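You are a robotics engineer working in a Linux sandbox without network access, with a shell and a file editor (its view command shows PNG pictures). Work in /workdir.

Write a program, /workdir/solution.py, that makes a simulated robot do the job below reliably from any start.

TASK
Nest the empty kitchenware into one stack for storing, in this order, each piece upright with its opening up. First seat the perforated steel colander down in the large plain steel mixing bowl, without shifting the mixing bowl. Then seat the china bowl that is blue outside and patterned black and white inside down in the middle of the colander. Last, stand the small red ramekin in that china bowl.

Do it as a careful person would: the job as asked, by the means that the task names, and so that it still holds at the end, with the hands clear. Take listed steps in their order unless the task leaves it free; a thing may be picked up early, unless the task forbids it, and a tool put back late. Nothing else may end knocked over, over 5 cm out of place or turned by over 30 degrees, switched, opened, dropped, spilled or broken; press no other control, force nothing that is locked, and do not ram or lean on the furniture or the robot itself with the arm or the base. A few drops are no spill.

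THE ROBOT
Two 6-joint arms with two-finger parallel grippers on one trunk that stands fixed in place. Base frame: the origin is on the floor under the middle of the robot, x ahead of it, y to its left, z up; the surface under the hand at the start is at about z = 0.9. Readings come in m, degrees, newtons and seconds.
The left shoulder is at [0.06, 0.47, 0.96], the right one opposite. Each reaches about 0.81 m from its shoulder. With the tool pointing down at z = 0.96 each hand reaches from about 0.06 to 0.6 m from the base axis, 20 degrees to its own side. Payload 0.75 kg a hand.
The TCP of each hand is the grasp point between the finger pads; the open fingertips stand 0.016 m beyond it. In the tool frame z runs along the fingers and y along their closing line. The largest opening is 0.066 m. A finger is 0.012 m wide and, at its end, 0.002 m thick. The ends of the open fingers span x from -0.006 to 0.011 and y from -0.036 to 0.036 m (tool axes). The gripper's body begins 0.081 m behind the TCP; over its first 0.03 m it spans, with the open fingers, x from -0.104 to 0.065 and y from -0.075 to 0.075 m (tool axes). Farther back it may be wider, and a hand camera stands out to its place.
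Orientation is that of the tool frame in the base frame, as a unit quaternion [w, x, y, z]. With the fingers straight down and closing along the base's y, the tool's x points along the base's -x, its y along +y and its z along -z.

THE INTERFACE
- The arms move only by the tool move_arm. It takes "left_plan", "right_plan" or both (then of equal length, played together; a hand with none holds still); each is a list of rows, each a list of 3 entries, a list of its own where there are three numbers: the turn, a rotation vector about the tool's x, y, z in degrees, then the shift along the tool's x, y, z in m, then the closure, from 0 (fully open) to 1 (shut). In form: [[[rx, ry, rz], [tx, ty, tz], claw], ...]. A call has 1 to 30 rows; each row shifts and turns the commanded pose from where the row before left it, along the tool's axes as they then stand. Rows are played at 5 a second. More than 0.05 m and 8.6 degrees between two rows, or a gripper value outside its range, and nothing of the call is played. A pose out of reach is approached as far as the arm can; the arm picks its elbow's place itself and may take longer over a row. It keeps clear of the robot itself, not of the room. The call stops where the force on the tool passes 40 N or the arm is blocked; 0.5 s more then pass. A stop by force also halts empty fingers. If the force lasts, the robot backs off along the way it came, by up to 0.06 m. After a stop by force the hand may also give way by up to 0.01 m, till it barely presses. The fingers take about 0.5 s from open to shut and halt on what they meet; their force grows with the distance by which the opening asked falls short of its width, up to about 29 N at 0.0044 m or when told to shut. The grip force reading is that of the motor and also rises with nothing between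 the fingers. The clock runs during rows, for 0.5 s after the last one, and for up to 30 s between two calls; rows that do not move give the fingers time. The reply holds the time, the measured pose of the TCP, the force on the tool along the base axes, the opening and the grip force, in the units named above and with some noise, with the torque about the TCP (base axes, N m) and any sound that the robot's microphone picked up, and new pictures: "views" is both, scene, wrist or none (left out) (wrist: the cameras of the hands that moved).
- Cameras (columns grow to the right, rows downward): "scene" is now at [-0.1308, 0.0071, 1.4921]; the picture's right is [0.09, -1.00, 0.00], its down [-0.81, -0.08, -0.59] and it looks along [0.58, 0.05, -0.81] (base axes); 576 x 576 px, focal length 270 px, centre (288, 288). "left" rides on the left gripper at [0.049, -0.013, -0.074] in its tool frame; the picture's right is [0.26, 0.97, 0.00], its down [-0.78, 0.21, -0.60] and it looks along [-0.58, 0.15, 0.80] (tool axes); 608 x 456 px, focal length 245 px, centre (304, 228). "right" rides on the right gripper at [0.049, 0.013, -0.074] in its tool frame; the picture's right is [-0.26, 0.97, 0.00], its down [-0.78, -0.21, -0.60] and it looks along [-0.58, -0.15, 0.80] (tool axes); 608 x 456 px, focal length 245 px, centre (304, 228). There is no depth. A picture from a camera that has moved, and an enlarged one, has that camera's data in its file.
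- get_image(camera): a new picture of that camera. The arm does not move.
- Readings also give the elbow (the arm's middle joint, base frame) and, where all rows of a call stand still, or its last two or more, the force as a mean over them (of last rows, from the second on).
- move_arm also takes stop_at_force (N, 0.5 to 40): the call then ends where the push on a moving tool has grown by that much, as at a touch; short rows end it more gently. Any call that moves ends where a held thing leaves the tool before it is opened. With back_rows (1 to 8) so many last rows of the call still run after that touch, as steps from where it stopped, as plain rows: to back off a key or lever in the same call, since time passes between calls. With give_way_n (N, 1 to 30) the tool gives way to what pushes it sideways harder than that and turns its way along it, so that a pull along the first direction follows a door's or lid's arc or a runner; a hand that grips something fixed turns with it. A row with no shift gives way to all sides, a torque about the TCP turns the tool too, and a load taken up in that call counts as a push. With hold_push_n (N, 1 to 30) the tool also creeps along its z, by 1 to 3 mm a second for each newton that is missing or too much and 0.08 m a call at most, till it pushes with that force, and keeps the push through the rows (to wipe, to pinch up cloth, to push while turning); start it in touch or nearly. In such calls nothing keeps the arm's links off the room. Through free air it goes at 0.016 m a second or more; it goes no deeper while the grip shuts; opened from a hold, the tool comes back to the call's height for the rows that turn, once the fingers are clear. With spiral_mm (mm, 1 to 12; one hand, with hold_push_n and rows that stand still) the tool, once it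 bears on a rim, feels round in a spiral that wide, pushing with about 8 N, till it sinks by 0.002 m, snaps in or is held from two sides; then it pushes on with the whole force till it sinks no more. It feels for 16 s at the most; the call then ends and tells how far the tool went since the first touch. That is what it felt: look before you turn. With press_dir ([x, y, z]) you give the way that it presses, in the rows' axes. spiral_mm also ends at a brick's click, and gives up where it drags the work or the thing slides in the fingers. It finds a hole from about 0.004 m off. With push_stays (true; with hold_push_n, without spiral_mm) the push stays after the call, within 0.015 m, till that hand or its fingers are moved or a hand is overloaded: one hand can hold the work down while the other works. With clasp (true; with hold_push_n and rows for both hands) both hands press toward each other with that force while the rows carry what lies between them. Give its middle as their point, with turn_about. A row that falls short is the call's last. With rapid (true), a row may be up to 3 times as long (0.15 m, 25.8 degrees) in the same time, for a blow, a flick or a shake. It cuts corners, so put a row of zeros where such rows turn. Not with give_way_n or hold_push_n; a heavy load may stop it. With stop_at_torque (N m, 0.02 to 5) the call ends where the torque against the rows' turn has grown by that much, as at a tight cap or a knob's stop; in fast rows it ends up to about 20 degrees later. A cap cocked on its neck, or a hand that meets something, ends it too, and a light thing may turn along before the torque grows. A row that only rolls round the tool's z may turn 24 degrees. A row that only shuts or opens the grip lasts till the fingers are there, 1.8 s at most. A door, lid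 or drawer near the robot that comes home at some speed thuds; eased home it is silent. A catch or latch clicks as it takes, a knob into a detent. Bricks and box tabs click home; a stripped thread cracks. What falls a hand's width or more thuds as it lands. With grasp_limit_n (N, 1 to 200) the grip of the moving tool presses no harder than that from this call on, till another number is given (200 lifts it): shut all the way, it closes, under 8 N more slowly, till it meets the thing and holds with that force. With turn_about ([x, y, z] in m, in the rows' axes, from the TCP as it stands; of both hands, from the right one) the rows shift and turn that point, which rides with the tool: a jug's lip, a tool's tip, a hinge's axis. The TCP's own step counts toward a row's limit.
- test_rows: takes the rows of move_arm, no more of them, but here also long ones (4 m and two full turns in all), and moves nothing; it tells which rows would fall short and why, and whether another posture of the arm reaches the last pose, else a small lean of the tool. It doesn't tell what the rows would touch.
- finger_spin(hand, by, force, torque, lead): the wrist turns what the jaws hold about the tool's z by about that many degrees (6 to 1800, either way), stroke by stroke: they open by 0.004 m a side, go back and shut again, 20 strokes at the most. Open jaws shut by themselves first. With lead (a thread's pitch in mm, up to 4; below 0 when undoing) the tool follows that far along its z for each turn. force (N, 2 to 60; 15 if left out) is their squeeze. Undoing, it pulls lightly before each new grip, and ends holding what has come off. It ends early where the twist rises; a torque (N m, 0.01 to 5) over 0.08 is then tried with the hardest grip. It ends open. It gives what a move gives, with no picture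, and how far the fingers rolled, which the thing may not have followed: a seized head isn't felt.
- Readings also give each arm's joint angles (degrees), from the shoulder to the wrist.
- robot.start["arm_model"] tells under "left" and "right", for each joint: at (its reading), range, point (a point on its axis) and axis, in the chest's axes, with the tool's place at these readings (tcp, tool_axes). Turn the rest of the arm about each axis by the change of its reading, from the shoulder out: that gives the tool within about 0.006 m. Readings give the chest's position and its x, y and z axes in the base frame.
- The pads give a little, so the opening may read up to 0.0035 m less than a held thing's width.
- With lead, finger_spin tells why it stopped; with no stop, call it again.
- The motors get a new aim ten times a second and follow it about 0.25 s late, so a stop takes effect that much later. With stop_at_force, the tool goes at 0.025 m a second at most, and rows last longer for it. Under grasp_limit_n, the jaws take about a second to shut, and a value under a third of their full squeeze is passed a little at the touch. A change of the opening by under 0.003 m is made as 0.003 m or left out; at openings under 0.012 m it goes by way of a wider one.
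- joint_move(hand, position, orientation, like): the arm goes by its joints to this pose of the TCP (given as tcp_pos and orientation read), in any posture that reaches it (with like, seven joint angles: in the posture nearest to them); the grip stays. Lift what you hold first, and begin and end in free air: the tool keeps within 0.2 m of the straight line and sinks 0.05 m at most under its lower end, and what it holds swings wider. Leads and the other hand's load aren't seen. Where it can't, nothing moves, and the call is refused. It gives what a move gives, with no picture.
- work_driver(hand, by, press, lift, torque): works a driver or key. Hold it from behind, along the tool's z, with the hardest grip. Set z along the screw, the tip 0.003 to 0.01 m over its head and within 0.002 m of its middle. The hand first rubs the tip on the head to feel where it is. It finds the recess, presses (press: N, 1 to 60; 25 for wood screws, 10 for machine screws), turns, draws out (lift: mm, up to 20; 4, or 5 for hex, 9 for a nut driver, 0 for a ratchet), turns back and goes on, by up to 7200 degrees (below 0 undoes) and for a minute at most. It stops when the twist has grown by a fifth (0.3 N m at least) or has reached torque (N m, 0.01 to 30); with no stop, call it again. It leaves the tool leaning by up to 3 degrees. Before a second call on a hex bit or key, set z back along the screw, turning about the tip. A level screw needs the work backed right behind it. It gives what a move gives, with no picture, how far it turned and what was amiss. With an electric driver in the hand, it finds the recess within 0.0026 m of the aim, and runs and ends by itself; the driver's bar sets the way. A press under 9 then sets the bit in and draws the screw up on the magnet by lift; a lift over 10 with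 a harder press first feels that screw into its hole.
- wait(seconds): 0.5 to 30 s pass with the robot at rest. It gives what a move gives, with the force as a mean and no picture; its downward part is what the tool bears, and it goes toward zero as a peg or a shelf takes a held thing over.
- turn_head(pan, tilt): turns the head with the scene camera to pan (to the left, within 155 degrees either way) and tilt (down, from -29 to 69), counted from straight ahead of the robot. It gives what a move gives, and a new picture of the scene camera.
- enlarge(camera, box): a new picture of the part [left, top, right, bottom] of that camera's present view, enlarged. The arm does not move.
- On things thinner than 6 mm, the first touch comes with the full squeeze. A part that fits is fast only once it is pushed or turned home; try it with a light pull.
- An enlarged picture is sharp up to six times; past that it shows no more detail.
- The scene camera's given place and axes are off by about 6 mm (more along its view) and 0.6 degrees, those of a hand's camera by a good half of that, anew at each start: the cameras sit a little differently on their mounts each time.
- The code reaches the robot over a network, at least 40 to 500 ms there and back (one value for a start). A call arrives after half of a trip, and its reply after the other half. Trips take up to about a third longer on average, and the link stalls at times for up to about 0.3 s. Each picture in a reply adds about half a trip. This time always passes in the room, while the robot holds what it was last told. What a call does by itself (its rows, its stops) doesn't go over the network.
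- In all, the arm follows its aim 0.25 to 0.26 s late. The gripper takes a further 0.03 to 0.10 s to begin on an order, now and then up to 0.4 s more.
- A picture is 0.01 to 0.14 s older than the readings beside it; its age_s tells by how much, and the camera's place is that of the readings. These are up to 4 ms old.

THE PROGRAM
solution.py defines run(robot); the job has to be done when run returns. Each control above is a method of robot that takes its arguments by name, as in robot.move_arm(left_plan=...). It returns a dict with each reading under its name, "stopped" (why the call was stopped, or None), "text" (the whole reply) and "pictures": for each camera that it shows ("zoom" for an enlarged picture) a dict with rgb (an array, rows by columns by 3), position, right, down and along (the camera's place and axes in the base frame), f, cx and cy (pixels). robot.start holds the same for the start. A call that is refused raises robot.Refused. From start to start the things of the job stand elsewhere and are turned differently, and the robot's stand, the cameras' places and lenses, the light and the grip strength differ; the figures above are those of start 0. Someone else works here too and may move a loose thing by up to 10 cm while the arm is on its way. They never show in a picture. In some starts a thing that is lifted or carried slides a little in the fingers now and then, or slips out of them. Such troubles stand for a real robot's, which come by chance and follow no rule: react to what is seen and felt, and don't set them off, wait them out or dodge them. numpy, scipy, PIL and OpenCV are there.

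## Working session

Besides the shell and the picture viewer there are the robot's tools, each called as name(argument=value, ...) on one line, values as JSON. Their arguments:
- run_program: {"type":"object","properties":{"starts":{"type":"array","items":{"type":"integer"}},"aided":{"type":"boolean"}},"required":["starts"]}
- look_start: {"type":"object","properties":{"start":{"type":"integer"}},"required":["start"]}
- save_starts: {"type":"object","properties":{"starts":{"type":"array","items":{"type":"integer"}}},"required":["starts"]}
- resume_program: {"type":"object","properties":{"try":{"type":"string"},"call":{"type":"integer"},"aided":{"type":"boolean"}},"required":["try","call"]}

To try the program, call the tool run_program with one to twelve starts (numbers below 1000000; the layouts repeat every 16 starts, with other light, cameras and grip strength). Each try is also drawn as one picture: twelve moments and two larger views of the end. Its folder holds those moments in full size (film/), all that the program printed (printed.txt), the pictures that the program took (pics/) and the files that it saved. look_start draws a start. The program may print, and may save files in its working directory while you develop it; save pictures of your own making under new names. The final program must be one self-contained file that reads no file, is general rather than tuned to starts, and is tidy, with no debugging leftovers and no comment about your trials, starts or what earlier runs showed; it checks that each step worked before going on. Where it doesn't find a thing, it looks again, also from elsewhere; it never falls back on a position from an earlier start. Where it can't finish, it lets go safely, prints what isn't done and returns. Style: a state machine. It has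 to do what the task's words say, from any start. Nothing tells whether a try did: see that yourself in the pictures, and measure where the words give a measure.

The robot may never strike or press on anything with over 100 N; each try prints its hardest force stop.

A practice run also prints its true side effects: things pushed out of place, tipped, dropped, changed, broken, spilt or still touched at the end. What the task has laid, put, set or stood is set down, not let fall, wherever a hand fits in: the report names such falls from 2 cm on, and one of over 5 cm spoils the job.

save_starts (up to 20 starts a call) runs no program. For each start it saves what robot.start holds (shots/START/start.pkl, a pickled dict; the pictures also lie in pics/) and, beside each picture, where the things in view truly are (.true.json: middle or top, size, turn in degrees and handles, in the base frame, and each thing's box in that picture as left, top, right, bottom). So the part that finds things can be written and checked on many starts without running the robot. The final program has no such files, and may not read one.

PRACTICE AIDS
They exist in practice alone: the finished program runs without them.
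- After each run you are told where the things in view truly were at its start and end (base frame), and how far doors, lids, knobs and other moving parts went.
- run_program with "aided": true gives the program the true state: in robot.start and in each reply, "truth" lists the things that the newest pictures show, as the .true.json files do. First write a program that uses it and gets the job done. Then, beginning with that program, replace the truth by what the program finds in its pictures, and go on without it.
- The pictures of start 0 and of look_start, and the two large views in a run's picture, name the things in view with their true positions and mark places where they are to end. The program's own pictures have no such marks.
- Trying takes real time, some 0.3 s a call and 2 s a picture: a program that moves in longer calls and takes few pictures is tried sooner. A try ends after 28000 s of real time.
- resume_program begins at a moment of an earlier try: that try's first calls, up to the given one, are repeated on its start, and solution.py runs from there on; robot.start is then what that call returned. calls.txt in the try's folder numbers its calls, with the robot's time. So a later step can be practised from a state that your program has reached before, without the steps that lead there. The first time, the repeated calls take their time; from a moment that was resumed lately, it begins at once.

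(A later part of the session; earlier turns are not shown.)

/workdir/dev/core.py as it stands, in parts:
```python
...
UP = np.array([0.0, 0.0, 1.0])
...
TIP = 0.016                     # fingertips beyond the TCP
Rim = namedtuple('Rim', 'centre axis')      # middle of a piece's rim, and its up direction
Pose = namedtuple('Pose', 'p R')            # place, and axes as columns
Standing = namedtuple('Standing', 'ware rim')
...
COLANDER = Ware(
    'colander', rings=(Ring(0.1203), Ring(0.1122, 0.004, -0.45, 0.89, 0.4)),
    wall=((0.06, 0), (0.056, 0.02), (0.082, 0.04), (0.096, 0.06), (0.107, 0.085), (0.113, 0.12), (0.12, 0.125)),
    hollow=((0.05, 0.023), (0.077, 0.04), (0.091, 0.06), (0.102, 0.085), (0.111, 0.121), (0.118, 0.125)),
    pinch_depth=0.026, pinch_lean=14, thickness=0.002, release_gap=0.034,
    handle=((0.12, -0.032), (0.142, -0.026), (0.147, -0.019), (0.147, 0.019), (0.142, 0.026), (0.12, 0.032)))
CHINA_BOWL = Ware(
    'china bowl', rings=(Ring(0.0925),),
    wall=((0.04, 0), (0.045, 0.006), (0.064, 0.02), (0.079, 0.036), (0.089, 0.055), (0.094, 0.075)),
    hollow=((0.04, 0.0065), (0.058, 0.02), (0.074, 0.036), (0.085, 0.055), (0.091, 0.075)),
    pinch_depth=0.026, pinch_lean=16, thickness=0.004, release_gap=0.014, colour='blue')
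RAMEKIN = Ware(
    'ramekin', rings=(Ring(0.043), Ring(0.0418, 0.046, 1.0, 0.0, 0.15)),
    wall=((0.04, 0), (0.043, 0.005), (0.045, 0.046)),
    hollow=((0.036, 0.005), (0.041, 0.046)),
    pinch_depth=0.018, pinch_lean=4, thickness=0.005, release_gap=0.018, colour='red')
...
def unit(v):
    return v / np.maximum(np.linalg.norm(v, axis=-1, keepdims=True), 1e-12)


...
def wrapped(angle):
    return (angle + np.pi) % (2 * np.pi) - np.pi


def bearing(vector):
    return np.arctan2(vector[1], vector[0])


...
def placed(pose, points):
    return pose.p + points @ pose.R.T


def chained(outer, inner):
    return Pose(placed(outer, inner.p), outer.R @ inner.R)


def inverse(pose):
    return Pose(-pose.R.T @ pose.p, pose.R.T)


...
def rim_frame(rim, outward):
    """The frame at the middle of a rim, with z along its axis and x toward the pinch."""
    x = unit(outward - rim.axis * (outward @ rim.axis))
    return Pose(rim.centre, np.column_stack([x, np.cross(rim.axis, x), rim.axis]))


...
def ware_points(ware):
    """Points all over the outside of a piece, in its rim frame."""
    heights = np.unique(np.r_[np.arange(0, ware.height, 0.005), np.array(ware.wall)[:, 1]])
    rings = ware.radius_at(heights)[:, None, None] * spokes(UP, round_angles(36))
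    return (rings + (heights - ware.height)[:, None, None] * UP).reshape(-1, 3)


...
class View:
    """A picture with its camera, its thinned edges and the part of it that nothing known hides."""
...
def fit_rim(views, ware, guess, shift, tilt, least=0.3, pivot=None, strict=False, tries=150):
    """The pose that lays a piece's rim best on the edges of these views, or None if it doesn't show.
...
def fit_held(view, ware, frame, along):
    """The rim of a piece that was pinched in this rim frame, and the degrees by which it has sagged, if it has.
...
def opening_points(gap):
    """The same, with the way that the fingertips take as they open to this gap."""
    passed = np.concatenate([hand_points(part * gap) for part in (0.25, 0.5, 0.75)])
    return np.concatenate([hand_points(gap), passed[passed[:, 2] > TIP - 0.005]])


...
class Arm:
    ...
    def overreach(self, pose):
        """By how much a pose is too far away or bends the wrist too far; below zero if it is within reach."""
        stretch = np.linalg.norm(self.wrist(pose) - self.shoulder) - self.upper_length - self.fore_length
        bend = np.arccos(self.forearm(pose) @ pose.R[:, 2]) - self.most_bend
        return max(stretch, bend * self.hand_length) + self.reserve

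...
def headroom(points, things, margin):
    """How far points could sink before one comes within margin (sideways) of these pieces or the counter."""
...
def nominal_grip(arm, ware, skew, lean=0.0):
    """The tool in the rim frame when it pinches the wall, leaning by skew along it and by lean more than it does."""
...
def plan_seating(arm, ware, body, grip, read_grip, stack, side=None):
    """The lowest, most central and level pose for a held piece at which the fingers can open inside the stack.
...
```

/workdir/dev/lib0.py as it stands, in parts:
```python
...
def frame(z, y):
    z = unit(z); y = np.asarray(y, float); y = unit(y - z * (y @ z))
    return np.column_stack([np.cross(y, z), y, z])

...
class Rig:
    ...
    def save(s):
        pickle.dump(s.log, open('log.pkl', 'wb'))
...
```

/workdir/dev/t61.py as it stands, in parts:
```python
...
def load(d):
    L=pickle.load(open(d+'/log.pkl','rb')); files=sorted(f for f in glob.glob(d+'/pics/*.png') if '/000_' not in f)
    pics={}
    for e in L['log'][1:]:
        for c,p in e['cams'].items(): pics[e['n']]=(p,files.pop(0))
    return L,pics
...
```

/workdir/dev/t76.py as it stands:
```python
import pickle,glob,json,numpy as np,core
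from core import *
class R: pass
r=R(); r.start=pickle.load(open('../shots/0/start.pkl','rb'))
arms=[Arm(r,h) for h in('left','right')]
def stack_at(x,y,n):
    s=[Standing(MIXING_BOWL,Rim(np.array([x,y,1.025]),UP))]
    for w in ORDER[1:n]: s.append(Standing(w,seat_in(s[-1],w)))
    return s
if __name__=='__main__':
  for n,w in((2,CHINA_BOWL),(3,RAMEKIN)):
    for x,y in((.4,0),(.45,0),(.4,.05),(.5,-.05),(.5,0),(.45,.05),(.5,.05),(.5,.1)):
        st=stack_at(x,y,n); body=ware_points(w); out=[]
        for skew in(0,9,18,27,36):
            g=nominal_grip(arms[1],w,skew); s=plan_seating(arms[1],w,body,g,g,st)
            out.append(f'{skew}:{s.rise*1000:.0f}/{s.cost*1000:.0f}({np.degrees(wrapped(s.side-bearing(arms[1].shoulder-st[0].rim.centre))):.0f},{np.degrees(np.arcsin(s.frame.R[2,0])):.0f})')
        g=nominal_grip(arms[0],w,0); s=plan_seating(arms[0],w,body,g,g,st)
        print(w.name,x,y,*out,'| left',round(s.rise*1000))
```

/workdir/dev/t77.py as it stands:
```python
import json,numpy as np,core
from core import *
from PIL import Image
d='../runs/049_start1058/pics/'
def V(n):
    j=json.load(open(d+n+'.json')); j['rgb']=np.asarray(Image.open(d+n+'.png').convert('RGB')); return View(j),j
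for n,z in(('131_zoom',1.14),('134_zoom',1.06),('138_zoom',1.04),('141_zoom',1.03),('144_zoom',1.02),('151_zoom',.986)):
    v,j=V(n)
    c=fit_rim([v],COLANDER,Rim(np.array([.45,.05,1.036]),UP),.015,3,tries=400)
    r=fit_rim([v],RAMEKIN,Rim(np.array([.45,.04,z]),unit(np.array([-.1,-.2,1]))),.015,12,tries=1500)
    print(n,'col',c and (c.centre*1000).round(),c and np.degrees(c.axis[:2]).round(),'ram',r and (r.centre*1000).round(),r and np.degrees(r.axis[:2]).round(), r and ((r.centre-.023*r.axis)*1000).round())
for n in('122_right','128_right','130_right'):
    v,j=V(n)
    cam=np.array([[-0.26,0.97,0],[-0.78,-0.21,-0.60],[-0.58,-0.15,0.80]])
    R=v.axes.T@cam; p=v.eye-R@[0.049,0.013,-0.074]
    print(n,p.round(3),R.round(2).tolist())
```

```bash
cd /workdir/dev && cat >> t77.py <<'EOF'
from t76 import arms,stack_at
def tool(n):
    v,j=V(n); cam=np.array([[-0.26,0.97,0],[-0.78,-0.21,-0.60],[-0.58,-0.15,0.80]]); u,_,w=np.linalg.svd(v.axes.T@cam); R=u@w
    return v,Pose(v.eye-R@[0.049,0.013,-0.074],R)
def _g(g): return f"[r {g.p[0]*1000:.0f} d {-(g.p+TIP*g.R[:,2])[2]*1000:.0f} {np.degrees(np.arcsin(-g.R[:2,2])).round()}]"
arm=arms[1]; body=ware_points(RAMEKIN)
st=stack_at(.453,.045,3); st[1]=Standing(COLANDER,Rim(np.array([.453,.044,1.038]),unit(np.array([.056,.017,1]))))
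st[2]=Standing(CHINA_BOWL,Rim(np.array([.455,.044,1.008]),st[1].rim.axis))
for n in('128_right','130_right'):
    v,T=tool(n); g0=nominal_grip(arm,RAMEKIN,18); fr=chained(T,inverse(g0))
    rim,s=fit_held(v,RAMEKIN,fr,T.R[:,2]); g=chained(inverse(rim_frame(rim,T.p-rim.centre)),T)
    print(n,_g(g0),_g(g),s,rim)
rim=Rim(np.array([.450,.024,1.133]),unit(np.array([-.28,-.3,.91]))); rg=chained(inverse(rim_frame(rim,T.p-rim.centre)),T); print('read',_g(rg))
home=bearing(arm.shoulder-st[0].rim.centre)
print('side now',np.degrees(wrapped(bearing(T.p-rim.centre)-home)))
for name,a,b in(('nom',g0,g0),('g',g,g),('g,rg',g,rg)):
  for off in range(-70,1,10):
    s=plan_seating(arm,RAMEKIN,body,a,b,st,home+np.radians(off)); print(name,off,round(s.rise*1000),round(s.cost*1000),round(np.degrees(np.arcsin(s.frame.R[2,0]))),round(1000*arm.overreach(chained(s.frame,b))))
EOF
python3 t77.py | tail -28; for d in ../runs/0{28,29}_start2 ../runs/022_start210 ../runs/039_start306 ../runs/046_start322; do echo $d; awk '/== locate ramekin/{f=1} f' $d/dev.txt | grep "plan_pinch\|plan_seating" | sed -n '1p;$p' | cut -c1-200; done
```

```text
128_right [r 43 d 18 [ 4. 18.]] [r 46 d 23 [ 7. 17.]] 0 Rim(centre=array([ 0.52843268, -0.22042297,  1.12488177]), axis=array([1.36080637e-02, 6.59023120e-04, 9.99907189e-01]))
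130_right [r 43 d 18 [ 4. 18.]] [r 47 d 17 [ 7. 17.]] 0 Rim(centre=array([0.44786346, 0.03215344, 1.14022563]), axis=array([-0.28423496, -0.32252519,  0.90287762]))
read [r 43 d 13 [ 4. 19.]]
side now -33.08797738232671
nom -70 13 191 -3 17
nom -60 29 87 -10 1
nom -50 21 42 -7 0
nom -40 18 37 -6 0
nom -30 19 37 -6 0
nom -20 23 41 -8 -2
nom -10 27 49 -10 -2
nom 0 33 63 -13 0
g -70 10 274 -1 21
g -60 27 171 -8 5
g -50 19 69 -5 2
g -40 20 41 -4 0
g -30 20 40 -4 0
g -20 19 41 -5 0
g -10 23 48 -7 0
g 0 28 69 -9 3
g,rg -70 10 192 -1 19
g,rg -60 27 98 -8 6
g,rg -50 27 56 -8 0
g,rg -40 24 51 -7 0
g,rg -30 26 53 -8 -2
g,rg -20 29 58 -9 0
g,rg -10 42 84 -12 0
g,rg 0 51 97 -15 0
../runs/028_start2
../runs/029_start2
../runs/022_start210
      plan_pinch right -177 [r 46 d 16 [32. 18.]] gap 0.046 cost 30.6
      plan_seating side -30 tip -7 foot [0. 0. 4.] now [0.2 0.2 2.1] grip [r 38 d 16 [ 5. 17.]] read [r 52 d 10 [ 1. 17.]]
../runs/039_start306
../runs/046_start322
      plan_pinch right -176 [r 45 d 16 [29. 18.]] gap 0.046 cost 54.6
      plan_seating side -20 tip -11 foot [ 1.7  1.1 21.2] now [2.5 1.3 2.9] grip [r 40 d 18 [ 1. 13.]] read [r 40 d 21 [ 3. 11.]]
```

```bash
cd /workdir/dev && cat > t78.py <<'EOF'
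from t76 import *
import dataclasses
arm=arms[1]; body=ware_points(RAMEKIN)
for x,y in((.5,0),(.45,.05),(.5,.05)):
 for tiltv in((0,0),(.056,.017),(-.04,-.04)):
  st=stack_at(x,y,3); ax=unit(np.array([*tiltv,1.])); st[1]=Standing(COLANDER,Rim(st[1].rim.centre,ax))
  for skew in(0,18,27):
    g=nominal_grip(arm,RAMEKIN,skew); s=plan_seating(arm,RAMEKIN,body,g,g,st)
    H=opening_points(RAMEKIN.release_gap); P=placed(chained(s.frame,g),H)
    rooms=np.array([headroom(p[None],st,.003) for p in P]); i=rooms.argmin()
    off=P[i]-st[1].rim.centre
    bare=dataclasses.replace(COLANDER,handle=()); st2=[st[0],Standing(bare,st[1].rim),st[2]]
    s2=plan_seating(arm,RAMEKIN,body,g,g,st2)
    print(x,y,tiltv,skew,'rise',round(s.rise*1000),'pt',(H[i]*1000).round(),'r',round(1000*np.hypot(*off[:2])),'bear',round(np.degrees(bearing(off))),'| no handles',round(s2.rise*1000), round(s2.cost*1000))
EOF
python3 t78.py
```

```text
0.5 0 (0, 0) 0 rise 17 pt [ 22. -27. -29.] r 88 bear -147 | no handles 17 29
0.5 0 (0, 0) 18 rise 3 pt [-24. -31. -41.] r 88 bear -148 | no handles 3 15
0.5 0 (0, 0) 27 rise 19 pt [-110.   25.  -96.] r 145 bear -108 | no handles 5 12
0.5 0 (0.056, 0.017) 0 rise 19 pt [ 21. -77. -79.] r 148 bear -131 | no handles 17 29
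0.5 0 (0.056, 0.017) 18 rise 15 pt [-21. -77. -79.] r 142 bear -144 | no handles 3 16
0.5 0 (0.056, 0.017) 27 rise 25 pt [-110.   17.  -96.] r 149 bear -77 | no handles 9 20
0.5 0 (-0.04, -0.04) 0 rise 17 pt [ 22. -27. -29.] r 88 bear -147 | no handles 17 29
0.5 0 (-0.04, -0.04) 18 rise 3 pt [-24. -31. -41.] r 88 bear -148 | no handles 3 15
0.5 0 (-0.04, -0.04) 27 rise 11 pt [-110.   25.  -96.] r 145 bear -108 | no handles 1 5
0.45 0.05 (0, 0) 0 rise 17 pt [ 22. -27. -29.] r 88 bear -141 | no handles 17 30
0.45 0.05 (0, 0) 18 rise 11 pt [-23. -30. -38.] r 89 bear -143 | no handles 11 24
0.45 0.05 (0, 0) 27 rise 20 pt [-110.   17.  -96.] r 147 bear -107 | no handles 6 15
0.45 0.05 (0.056, 0.017) 0 rise 19 pt [ 21. -77. -79.] r 148 bear -135 | no handles 17 30
0.45 0.05 (0.056, 0.017) 18 rise 15 pt [-21. -77. -79.] r 142 bear -148 | no handles 11 24
0.45 0.05 (0.056, 0.017) 27 rise 25 pt [-110.   17.  -96.] r 149 bear -81 | no handles 9 22
0.45 0.05 (-0.04, -0.04) 0 rise 17 pt [ 22. -27. -29.] r 88 bear -141 | no handles 17 30
0.45 0.05 (-0.04, -0.04) 18 rise 11 pt [-23. -30. -38.] r 89 bear -143 | no handles 11 24
0.45 0.05 (-0.04, -0.04) 27 rise 12 pt [-110.   25.  -96.] r 146 bear -103 | no handles 1 6
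0.5 0.05 (0, 0) 0 rise 43 pt [-26. -33. -46.] r 108 bear -116 | no handles 43 77
0.5 0.05 (0, 0) 18 rise 46 pt [-27. -34. -49.] r 109 bear -127 | no handles 46 85
0.5 0.05 (0, 0) 27 rise 26 pt [-110.   17.  -96.] r 150 bear -106 | no handles 25 66
0.5 0.05 (0.056, 0.017) 0 rise 47 pt [ 25. -33. -46.] r 108 bear -144 | no handles 47 86
0.5 0.05 (0.056, 0.017) 18 rise 50 pt [-27. -34. -49.] r 109 bear -137 | no handles 50 94
0.5 0.05 (0.056, 0.017) 27 rise 38 pt [-27. -35. -57.] r 108 bear -141 | no handles 25 66
0.5 0.05 (-0.04, -0.04) 0 rise 39 pt [ 19. -24. -21.] r 88 bear -143 | no handles 39 69
0.5 0.05 (-0.04, -0.04) 18 rise 42 pt [-27. -34. -49.] r 109 bear -127 | no handles 42 77
0.5 0.05 (-0.04, -0.04) 27 rise 25 pt [-21. -28. -32.] r 88 bear -156 | no handles 25 66
```

```bash
cd /workdir/dev && cat >> t77.py <<'EOF'
import dataclasses
print('-----')
bare=dataclasses.replace(COLANDER,handle=()); st2=[st[0],Standing(bare,st[1].rim),st[2]]
H=opening_points(RAMEKIN.release_gap)
for off in(-50,-40,-33,-20):
  for S in(st,st2):
    s=plan_seating(arm,RAMEKIN,body,g,rg,S,home+np.radians(off)); P=placed(chained(s.frame,g),H)
    i=np.argmin([headroom(p[None],S,.003) for p in P]); o=P[i]-st[1].rim.centre
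    print(off,round(s.rise*1000),round(np.degrees(np.arcsin(s.frame.R[2,0]))),(H[i]*1000).round(),round(1000*np.hypot(*o[:2])),round(np.degrees(bearing(o))))
EOF
python3 t77.py | sed -n '/-----/,$p'; grep -h -A6 "== inspect colander" ../runs/04[5-8]_*/dev.txt | grep "find_handles" | awk '{print $2,$3}' | tr '\n' ';'
```

```text
-----
-50 27 -8 [-27. -35. -57.] 107 -158
-50 27 -8 [-27. -35. -57.] 107 -158
-40 24 -7 [-19. -26. -26.] 86 -153
-40 24 -7 [-19. -26. -26.] 86 -153
-33 26 -7 [-28. -35. -52.] 107 -141
-33 26 -7 [-28. -35. -52.] 107 -141
-20 29 -9 [-28. -35. -52.] 107 -128
-20 29 -9 [-28. -35. -52.] 107 -128
98 0.78;101 0.78;105 0.79;93 0.81;106 0.72;96 0.85;38 0.80;38 0.84;101 0.81;119 0.82;90 0.79;101 0.79;134 0.77;86 0.80;159 0.83;102 0.82;101 0.78;106 0.72;
```

```bash
cd /workdir/runs && cmp ../solution.py 049_start1054/solution.py && echo same-as-run; python3 - <<'EOF'
from PIL import Image, ImageDraw
import glob
rows=[]
for d in('049_start1054','049_start1056','049_start1057'):
    fs=sorted(glob.glob(d+'/pics/*_right.png'))[1:]
    print(d,[f.split('/')[-1] for f in fs])
W=Image.new('RGB',(6*300,4*230))
k=0
for r,d in enumerate(('049_start1054','049_start1056')):
    fs=sorted(glob.glob(d+'/pics/*_right.png'))[1:13]
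    for i,f in enumerate(fs):
        im=Image.open(f).convert('RGB'); im.thumbnail((300,225)); im=im.point(lambda v:int(255*(v/255)**0.7))
        x,y=(i%6)*300,(2*r+i//6)*230
        W.paste(im,(x,y)); ImageDraw.Draw(W).text((x+3,y+3),d[-4:]+' '+f.split('/')[-1],fill=(255,255,0))
W.save('/tmp/m.png')
EOF
sed -n 44,66p 049_start1054/calls.txt | tr '\n' ';'
```

```text
same-as-run
049_start1054 ['011_right.png', '061_right.png', '084_right.png', '091_right.png', '094_right.png', '128_right.png', '134_right.png', '136_right.png']
049_start1056 ['009_right.png', '027_right.png', '086_right.png', '109_right.png', '132_right.png', '138_right.png', '140_right.png', '168_right.png', '190_right.png', '196_right.png', '198_right.png']
049_start1057 ['011_right.png', '046_right.png', '099_right.png', '122_right.png', '128_right.png', '130_right.png', '163_right.png', '169_right.png', '172_right.png']
44 58.0 s move_arm;45 59.1 s turn_head;46 59.8 s enlarge;47 61.1 s turn_head;48 61.3 s enlarge;49 65.9 s move_arm;50 66.0 s get_image;51 66.3 s enlarge;52 69.8 s move_arm;53 69.9 s get_image;54 72.3 s move_arm;55 73.8 s move_arm;56 75.6 s move_arm;57 77.5 s move_arm;58 79.7 s move_arm;59 82.1 s move_arm;60 84.2 s move_arm;61 87.0 s move_arm;62 88.1 s turn_head;63 88.3 s enlarge;64 89.6 s turn_head;65 90.3 s enlarge;66 91.6 s turn_head;
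```

View /tmp/m.png

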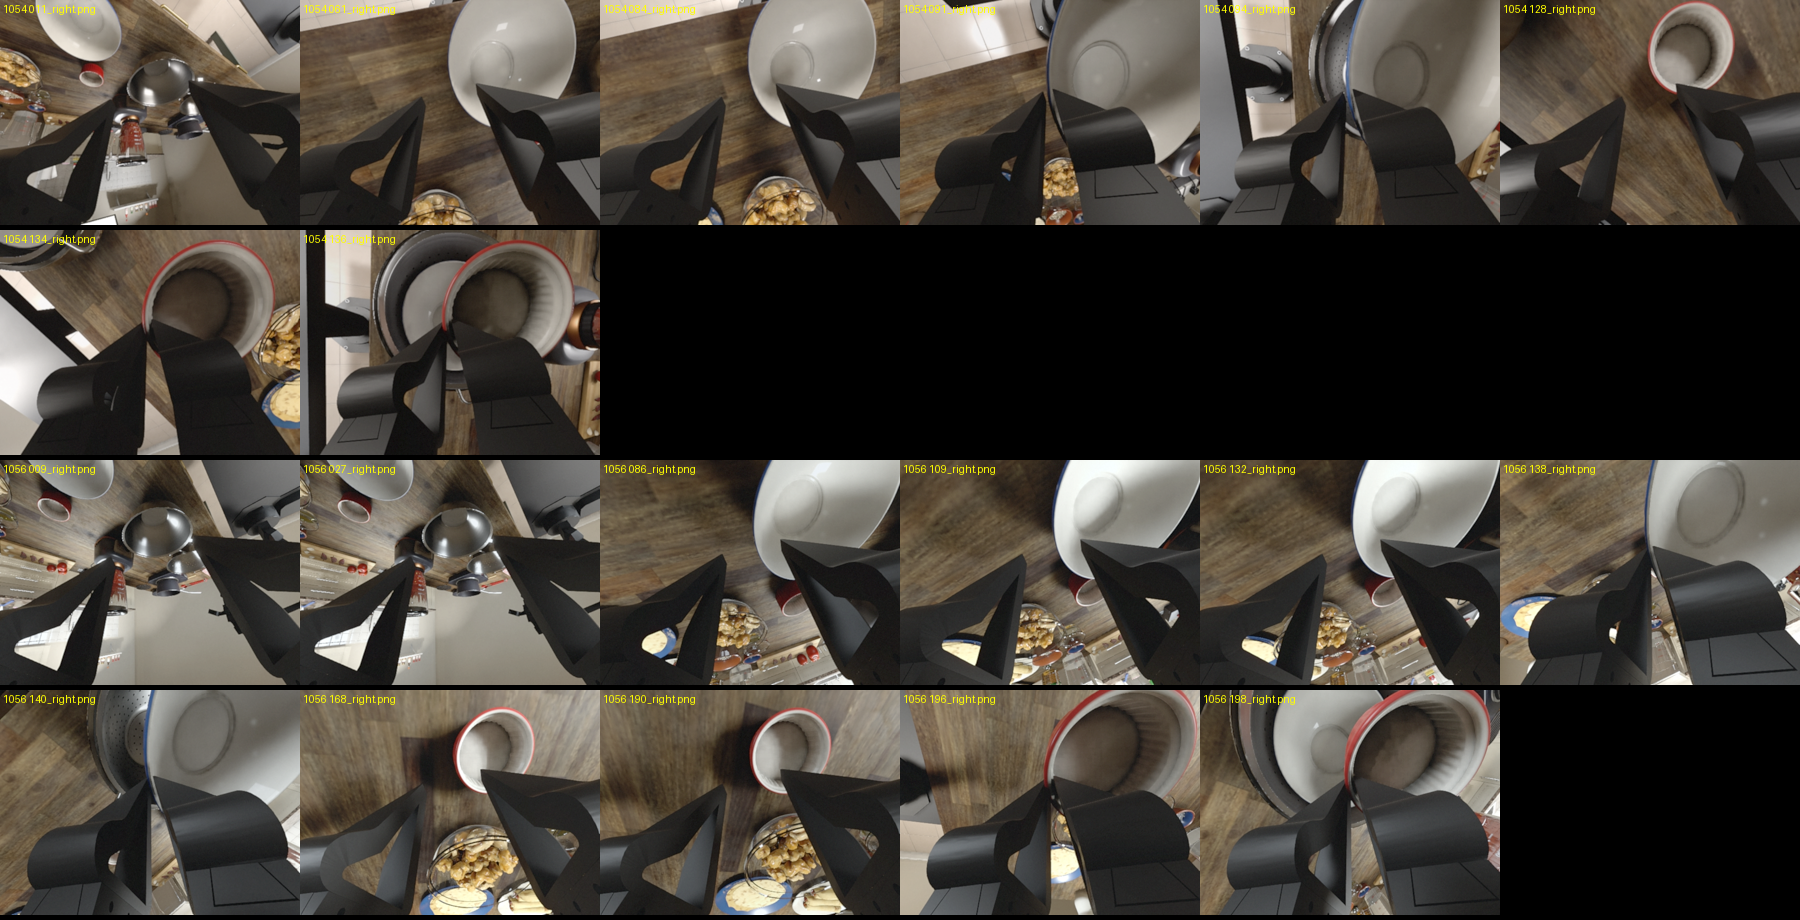

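```bash
cd /workdir/runs && ls 049_start1056/pics | grep png | sed -n '30,75p' | tr '\n' ' '; echo; sed -n 55,125p 049_start1056/calls.txt | awk '{printf "%s:%s:%s ",$1,$2,$4}'
```

```text
050_zoom.png 053_zoom.png 054_zoom.png 056_zoom.png 057_zoom.png 060_zoom.png 061_zoom.png 063_zoom.png 064_zoom.png 073_zoom.png 074_zoom.png 077_scene.png 078_zoom.png 079_scene.png 080_zoom.png 083_left.png 084_zoom.png 086_right.png 098_scene.png 099_zoom.png 100_scene.png 101_zoom.png 102_scene.png 103_zoom.png 105_left.png 106_zoom.png 109_right.png 121_scene.png 122_zoom.png 123_scene.png 124_zoom.png 125_scene.png 126_zoom.png 128_left.png 129_zoom.png 132_right.png 138_right.png 140_right.png 141_zoom.png 142_zoom.png 150_scene.png 151_zoom.png 153_left.png 159_zoom.png 160_scene.png 161_zoom.png 
55:79.5:move_arm 56:81.2:move_arm 57:83.0:move_arm 58:85.3:move_arm 59:86.7:move_arm 60:89.7:move_arm 61:89.9:enlarge 62:90.3:enlarge 63:94.2:move_arm 64:95.4:turn_head 65:96.3:enlarge 66:97.8:turn_head 67:98.2:enlarge 68:103.0:move_arm 69:103.3:get_image 70:103.8:enlarge 71:107.2:move_arm 72:107.4:get_image 73:110.0:move_arm 74:111.6:move_arm 75:113.5:move_arm 76:115.5:move_arm 77:117.9:move_arm 78:120.5:move_arm 79:122.6:move_arm 80:125.6:move_arm 81:126.8:turn_head 82:127.2:enlarge 83:128.7:turn_head 84:129.6:enlarge 85:131.1:turn_head 86:131.4:enlarge 87:136.5:move_arm 88:136.8:get_image 89:137.3:enlarge 90:141.3:move_arm 91:141.6:get_image 92:143.9:move_arm 93:145.7:move_arm 94:147.7:move_arm 95:150.9:move_arm 96:152.8:move_arm 97:155.2:move_arm 98:156.8:move_arm 99:159.3:move_arm 100:162.3:move_arm 101:163.5:turn_head 102:163.9:enlarge 103:165.5:turn_head 104:166.3:enlarge 105:167.8:turn_head 106:168.2:enlarge 107:173.1:move_arm 108:173.4:get_image 109:173.9:enlarge 110:177.7:move_arm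 111:178.0:get_image 112:180.4:move_arm 113:181.9:move_arm 114:183.9:move_arm 115:187.9:move_arm 116:188.1:get_image 117:192.3:move_arm 118:192.6:get_image 119:193.5:enlarge 120:193.9:enlarge 121:196.8:move_arm 122:198.8:move_arm 123:201.1:move_arm 124:202.7:move_arm 125:206.0:move_arm 
```

View /workdir/runs/049_start1057/film.png

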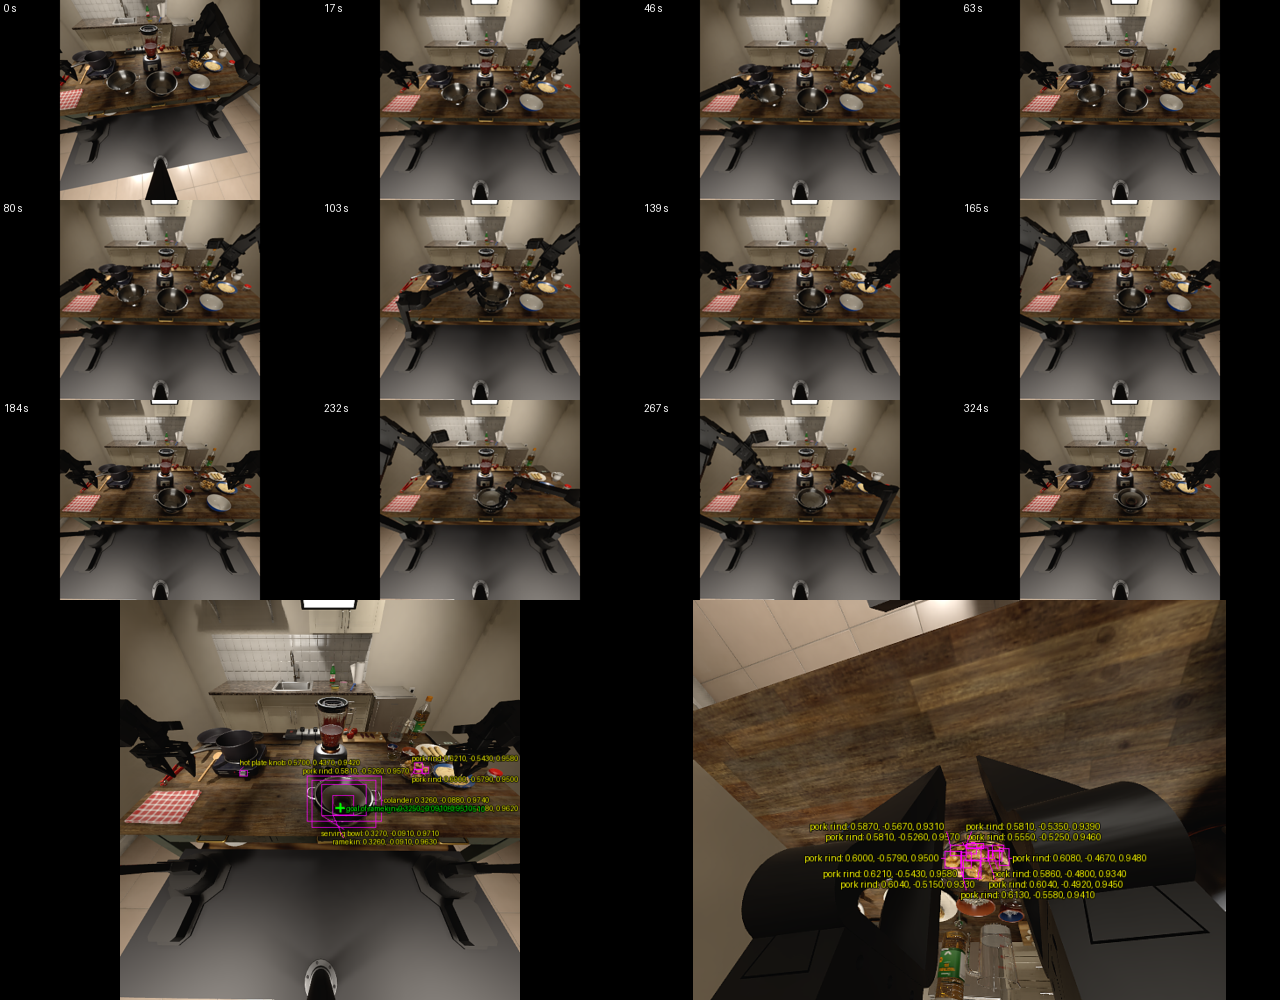

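```bash
cd /workdir/runs && sed -n 119,150p 049_start1056/calls.txt | awk '{printf "%s:%s:%s ",$1,$2,$4}'; python3 - <<'EOF'
from PIL import Image, ImageDraw
import glob
d='049_start1056/pics/'
fs=[f for f in sorted(glob.glob(d+'*.png')) if 138<=int(f.split('/')[-1][:3])<=163]
W=Image.new('RGB',(5*360,2*330))
for i,f in enumerate(fs[:10]):
    im=Image.open(f).convert('RGB'); im.thumbnail((360,330)); im=im.point(lambda v:int(255*(v/255)**0.7))
    x,y=(i%5)*360,(i//5)*330
    W.paste(im,(x,y)); ImageDraw.Draw(W).text((x+3,y+3),f.split('/')[-1],fill=(255,255,0))
W.save('/tmp/m.png')
EOF
cd ../dev; python3 - <<'EOF'
import json,numpy as np
from core import *
from PIL import Image
d='../runs/049_start1056/pics/'
def V(n):
    j=json.load(open(d+n+'.json')); j['rgb']=np.asarray(Image.open(d+n+'.png').convert('RGB')); return View(j)
for n,z in(('141_zoom',1.16),('151_zoom',1.008)):
    r=fit_rim([V(n)],CHINA_BOWL,Rim(np.array([.4,.05,z]),UP),.015,8,tries=1000); print(n,r)
EOF
```

```text
119:193.5:enlarge 120:193.9:enlarge 121:196.8:move_arm 122:198.8:move_arm 123:201.1:move_arm 124:202.7:move_arm 125:206.0:move_arm 126:209.0:move_arm 127:210.2:turn_head 128:210.6:enlarge 129:215.6:move_arm 130:215.8:get_image 131:219.2:move_arm 132:224.8:move_arm 133:229.4:move_arm 134:232.9:move_arm 135:233.2:enlarge 136:234.8:turn_head 137:236.0:enlarge 138:237.6:turn_head 139:237.9:enlarge 140:242.8:move_arm 141:243.1:get_image 142:243.6:enlarge 143:248.6:move_arm 144:248.9:get_image 145:251.3:move_arm 146:252.8:move_arm 147:254.8:move_arm 148:257.6:move_arm 149:259.6:move_arm 150:261.9:move_arm 141_zoom Rim(centre=array([0.38186861, 0.04664028, 1.14950894]), axis=array([-0.0819288 , -0.09533384,  0.99206811]))
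151_zoom Rim(centre=array([0.38920839, 0.02866618, 1.01807402]), axis=array([0.1121599 , 0.37255467, 0.92120745]))
```

View /tmp/m.png

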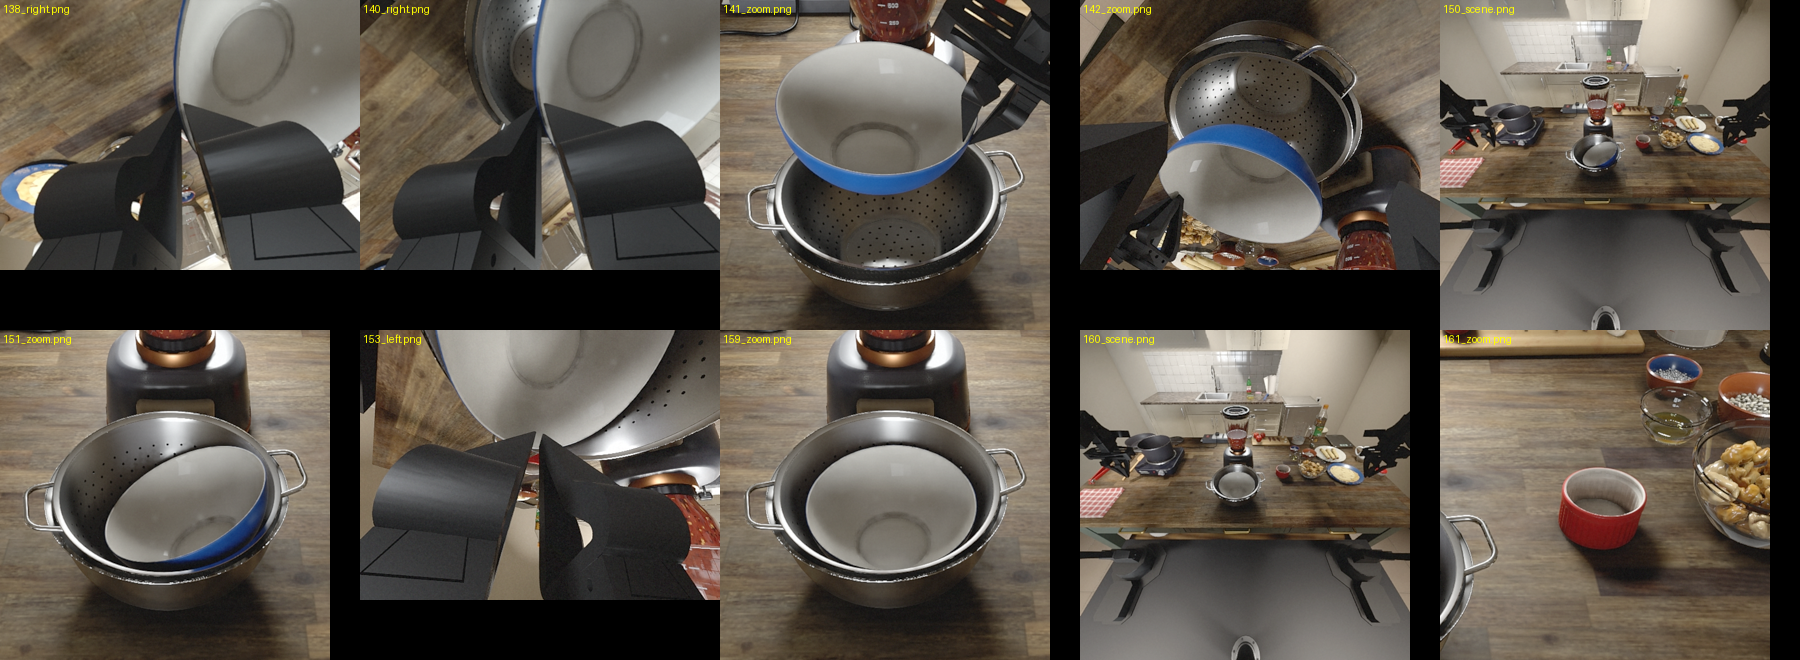

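```bash
cd /workdir && cmp solution.py dev/solution_v5.py && cmp solution.py runs/049_start1048/solution.py && echo "final v5 in place"
```

```text
final v5 in place
```

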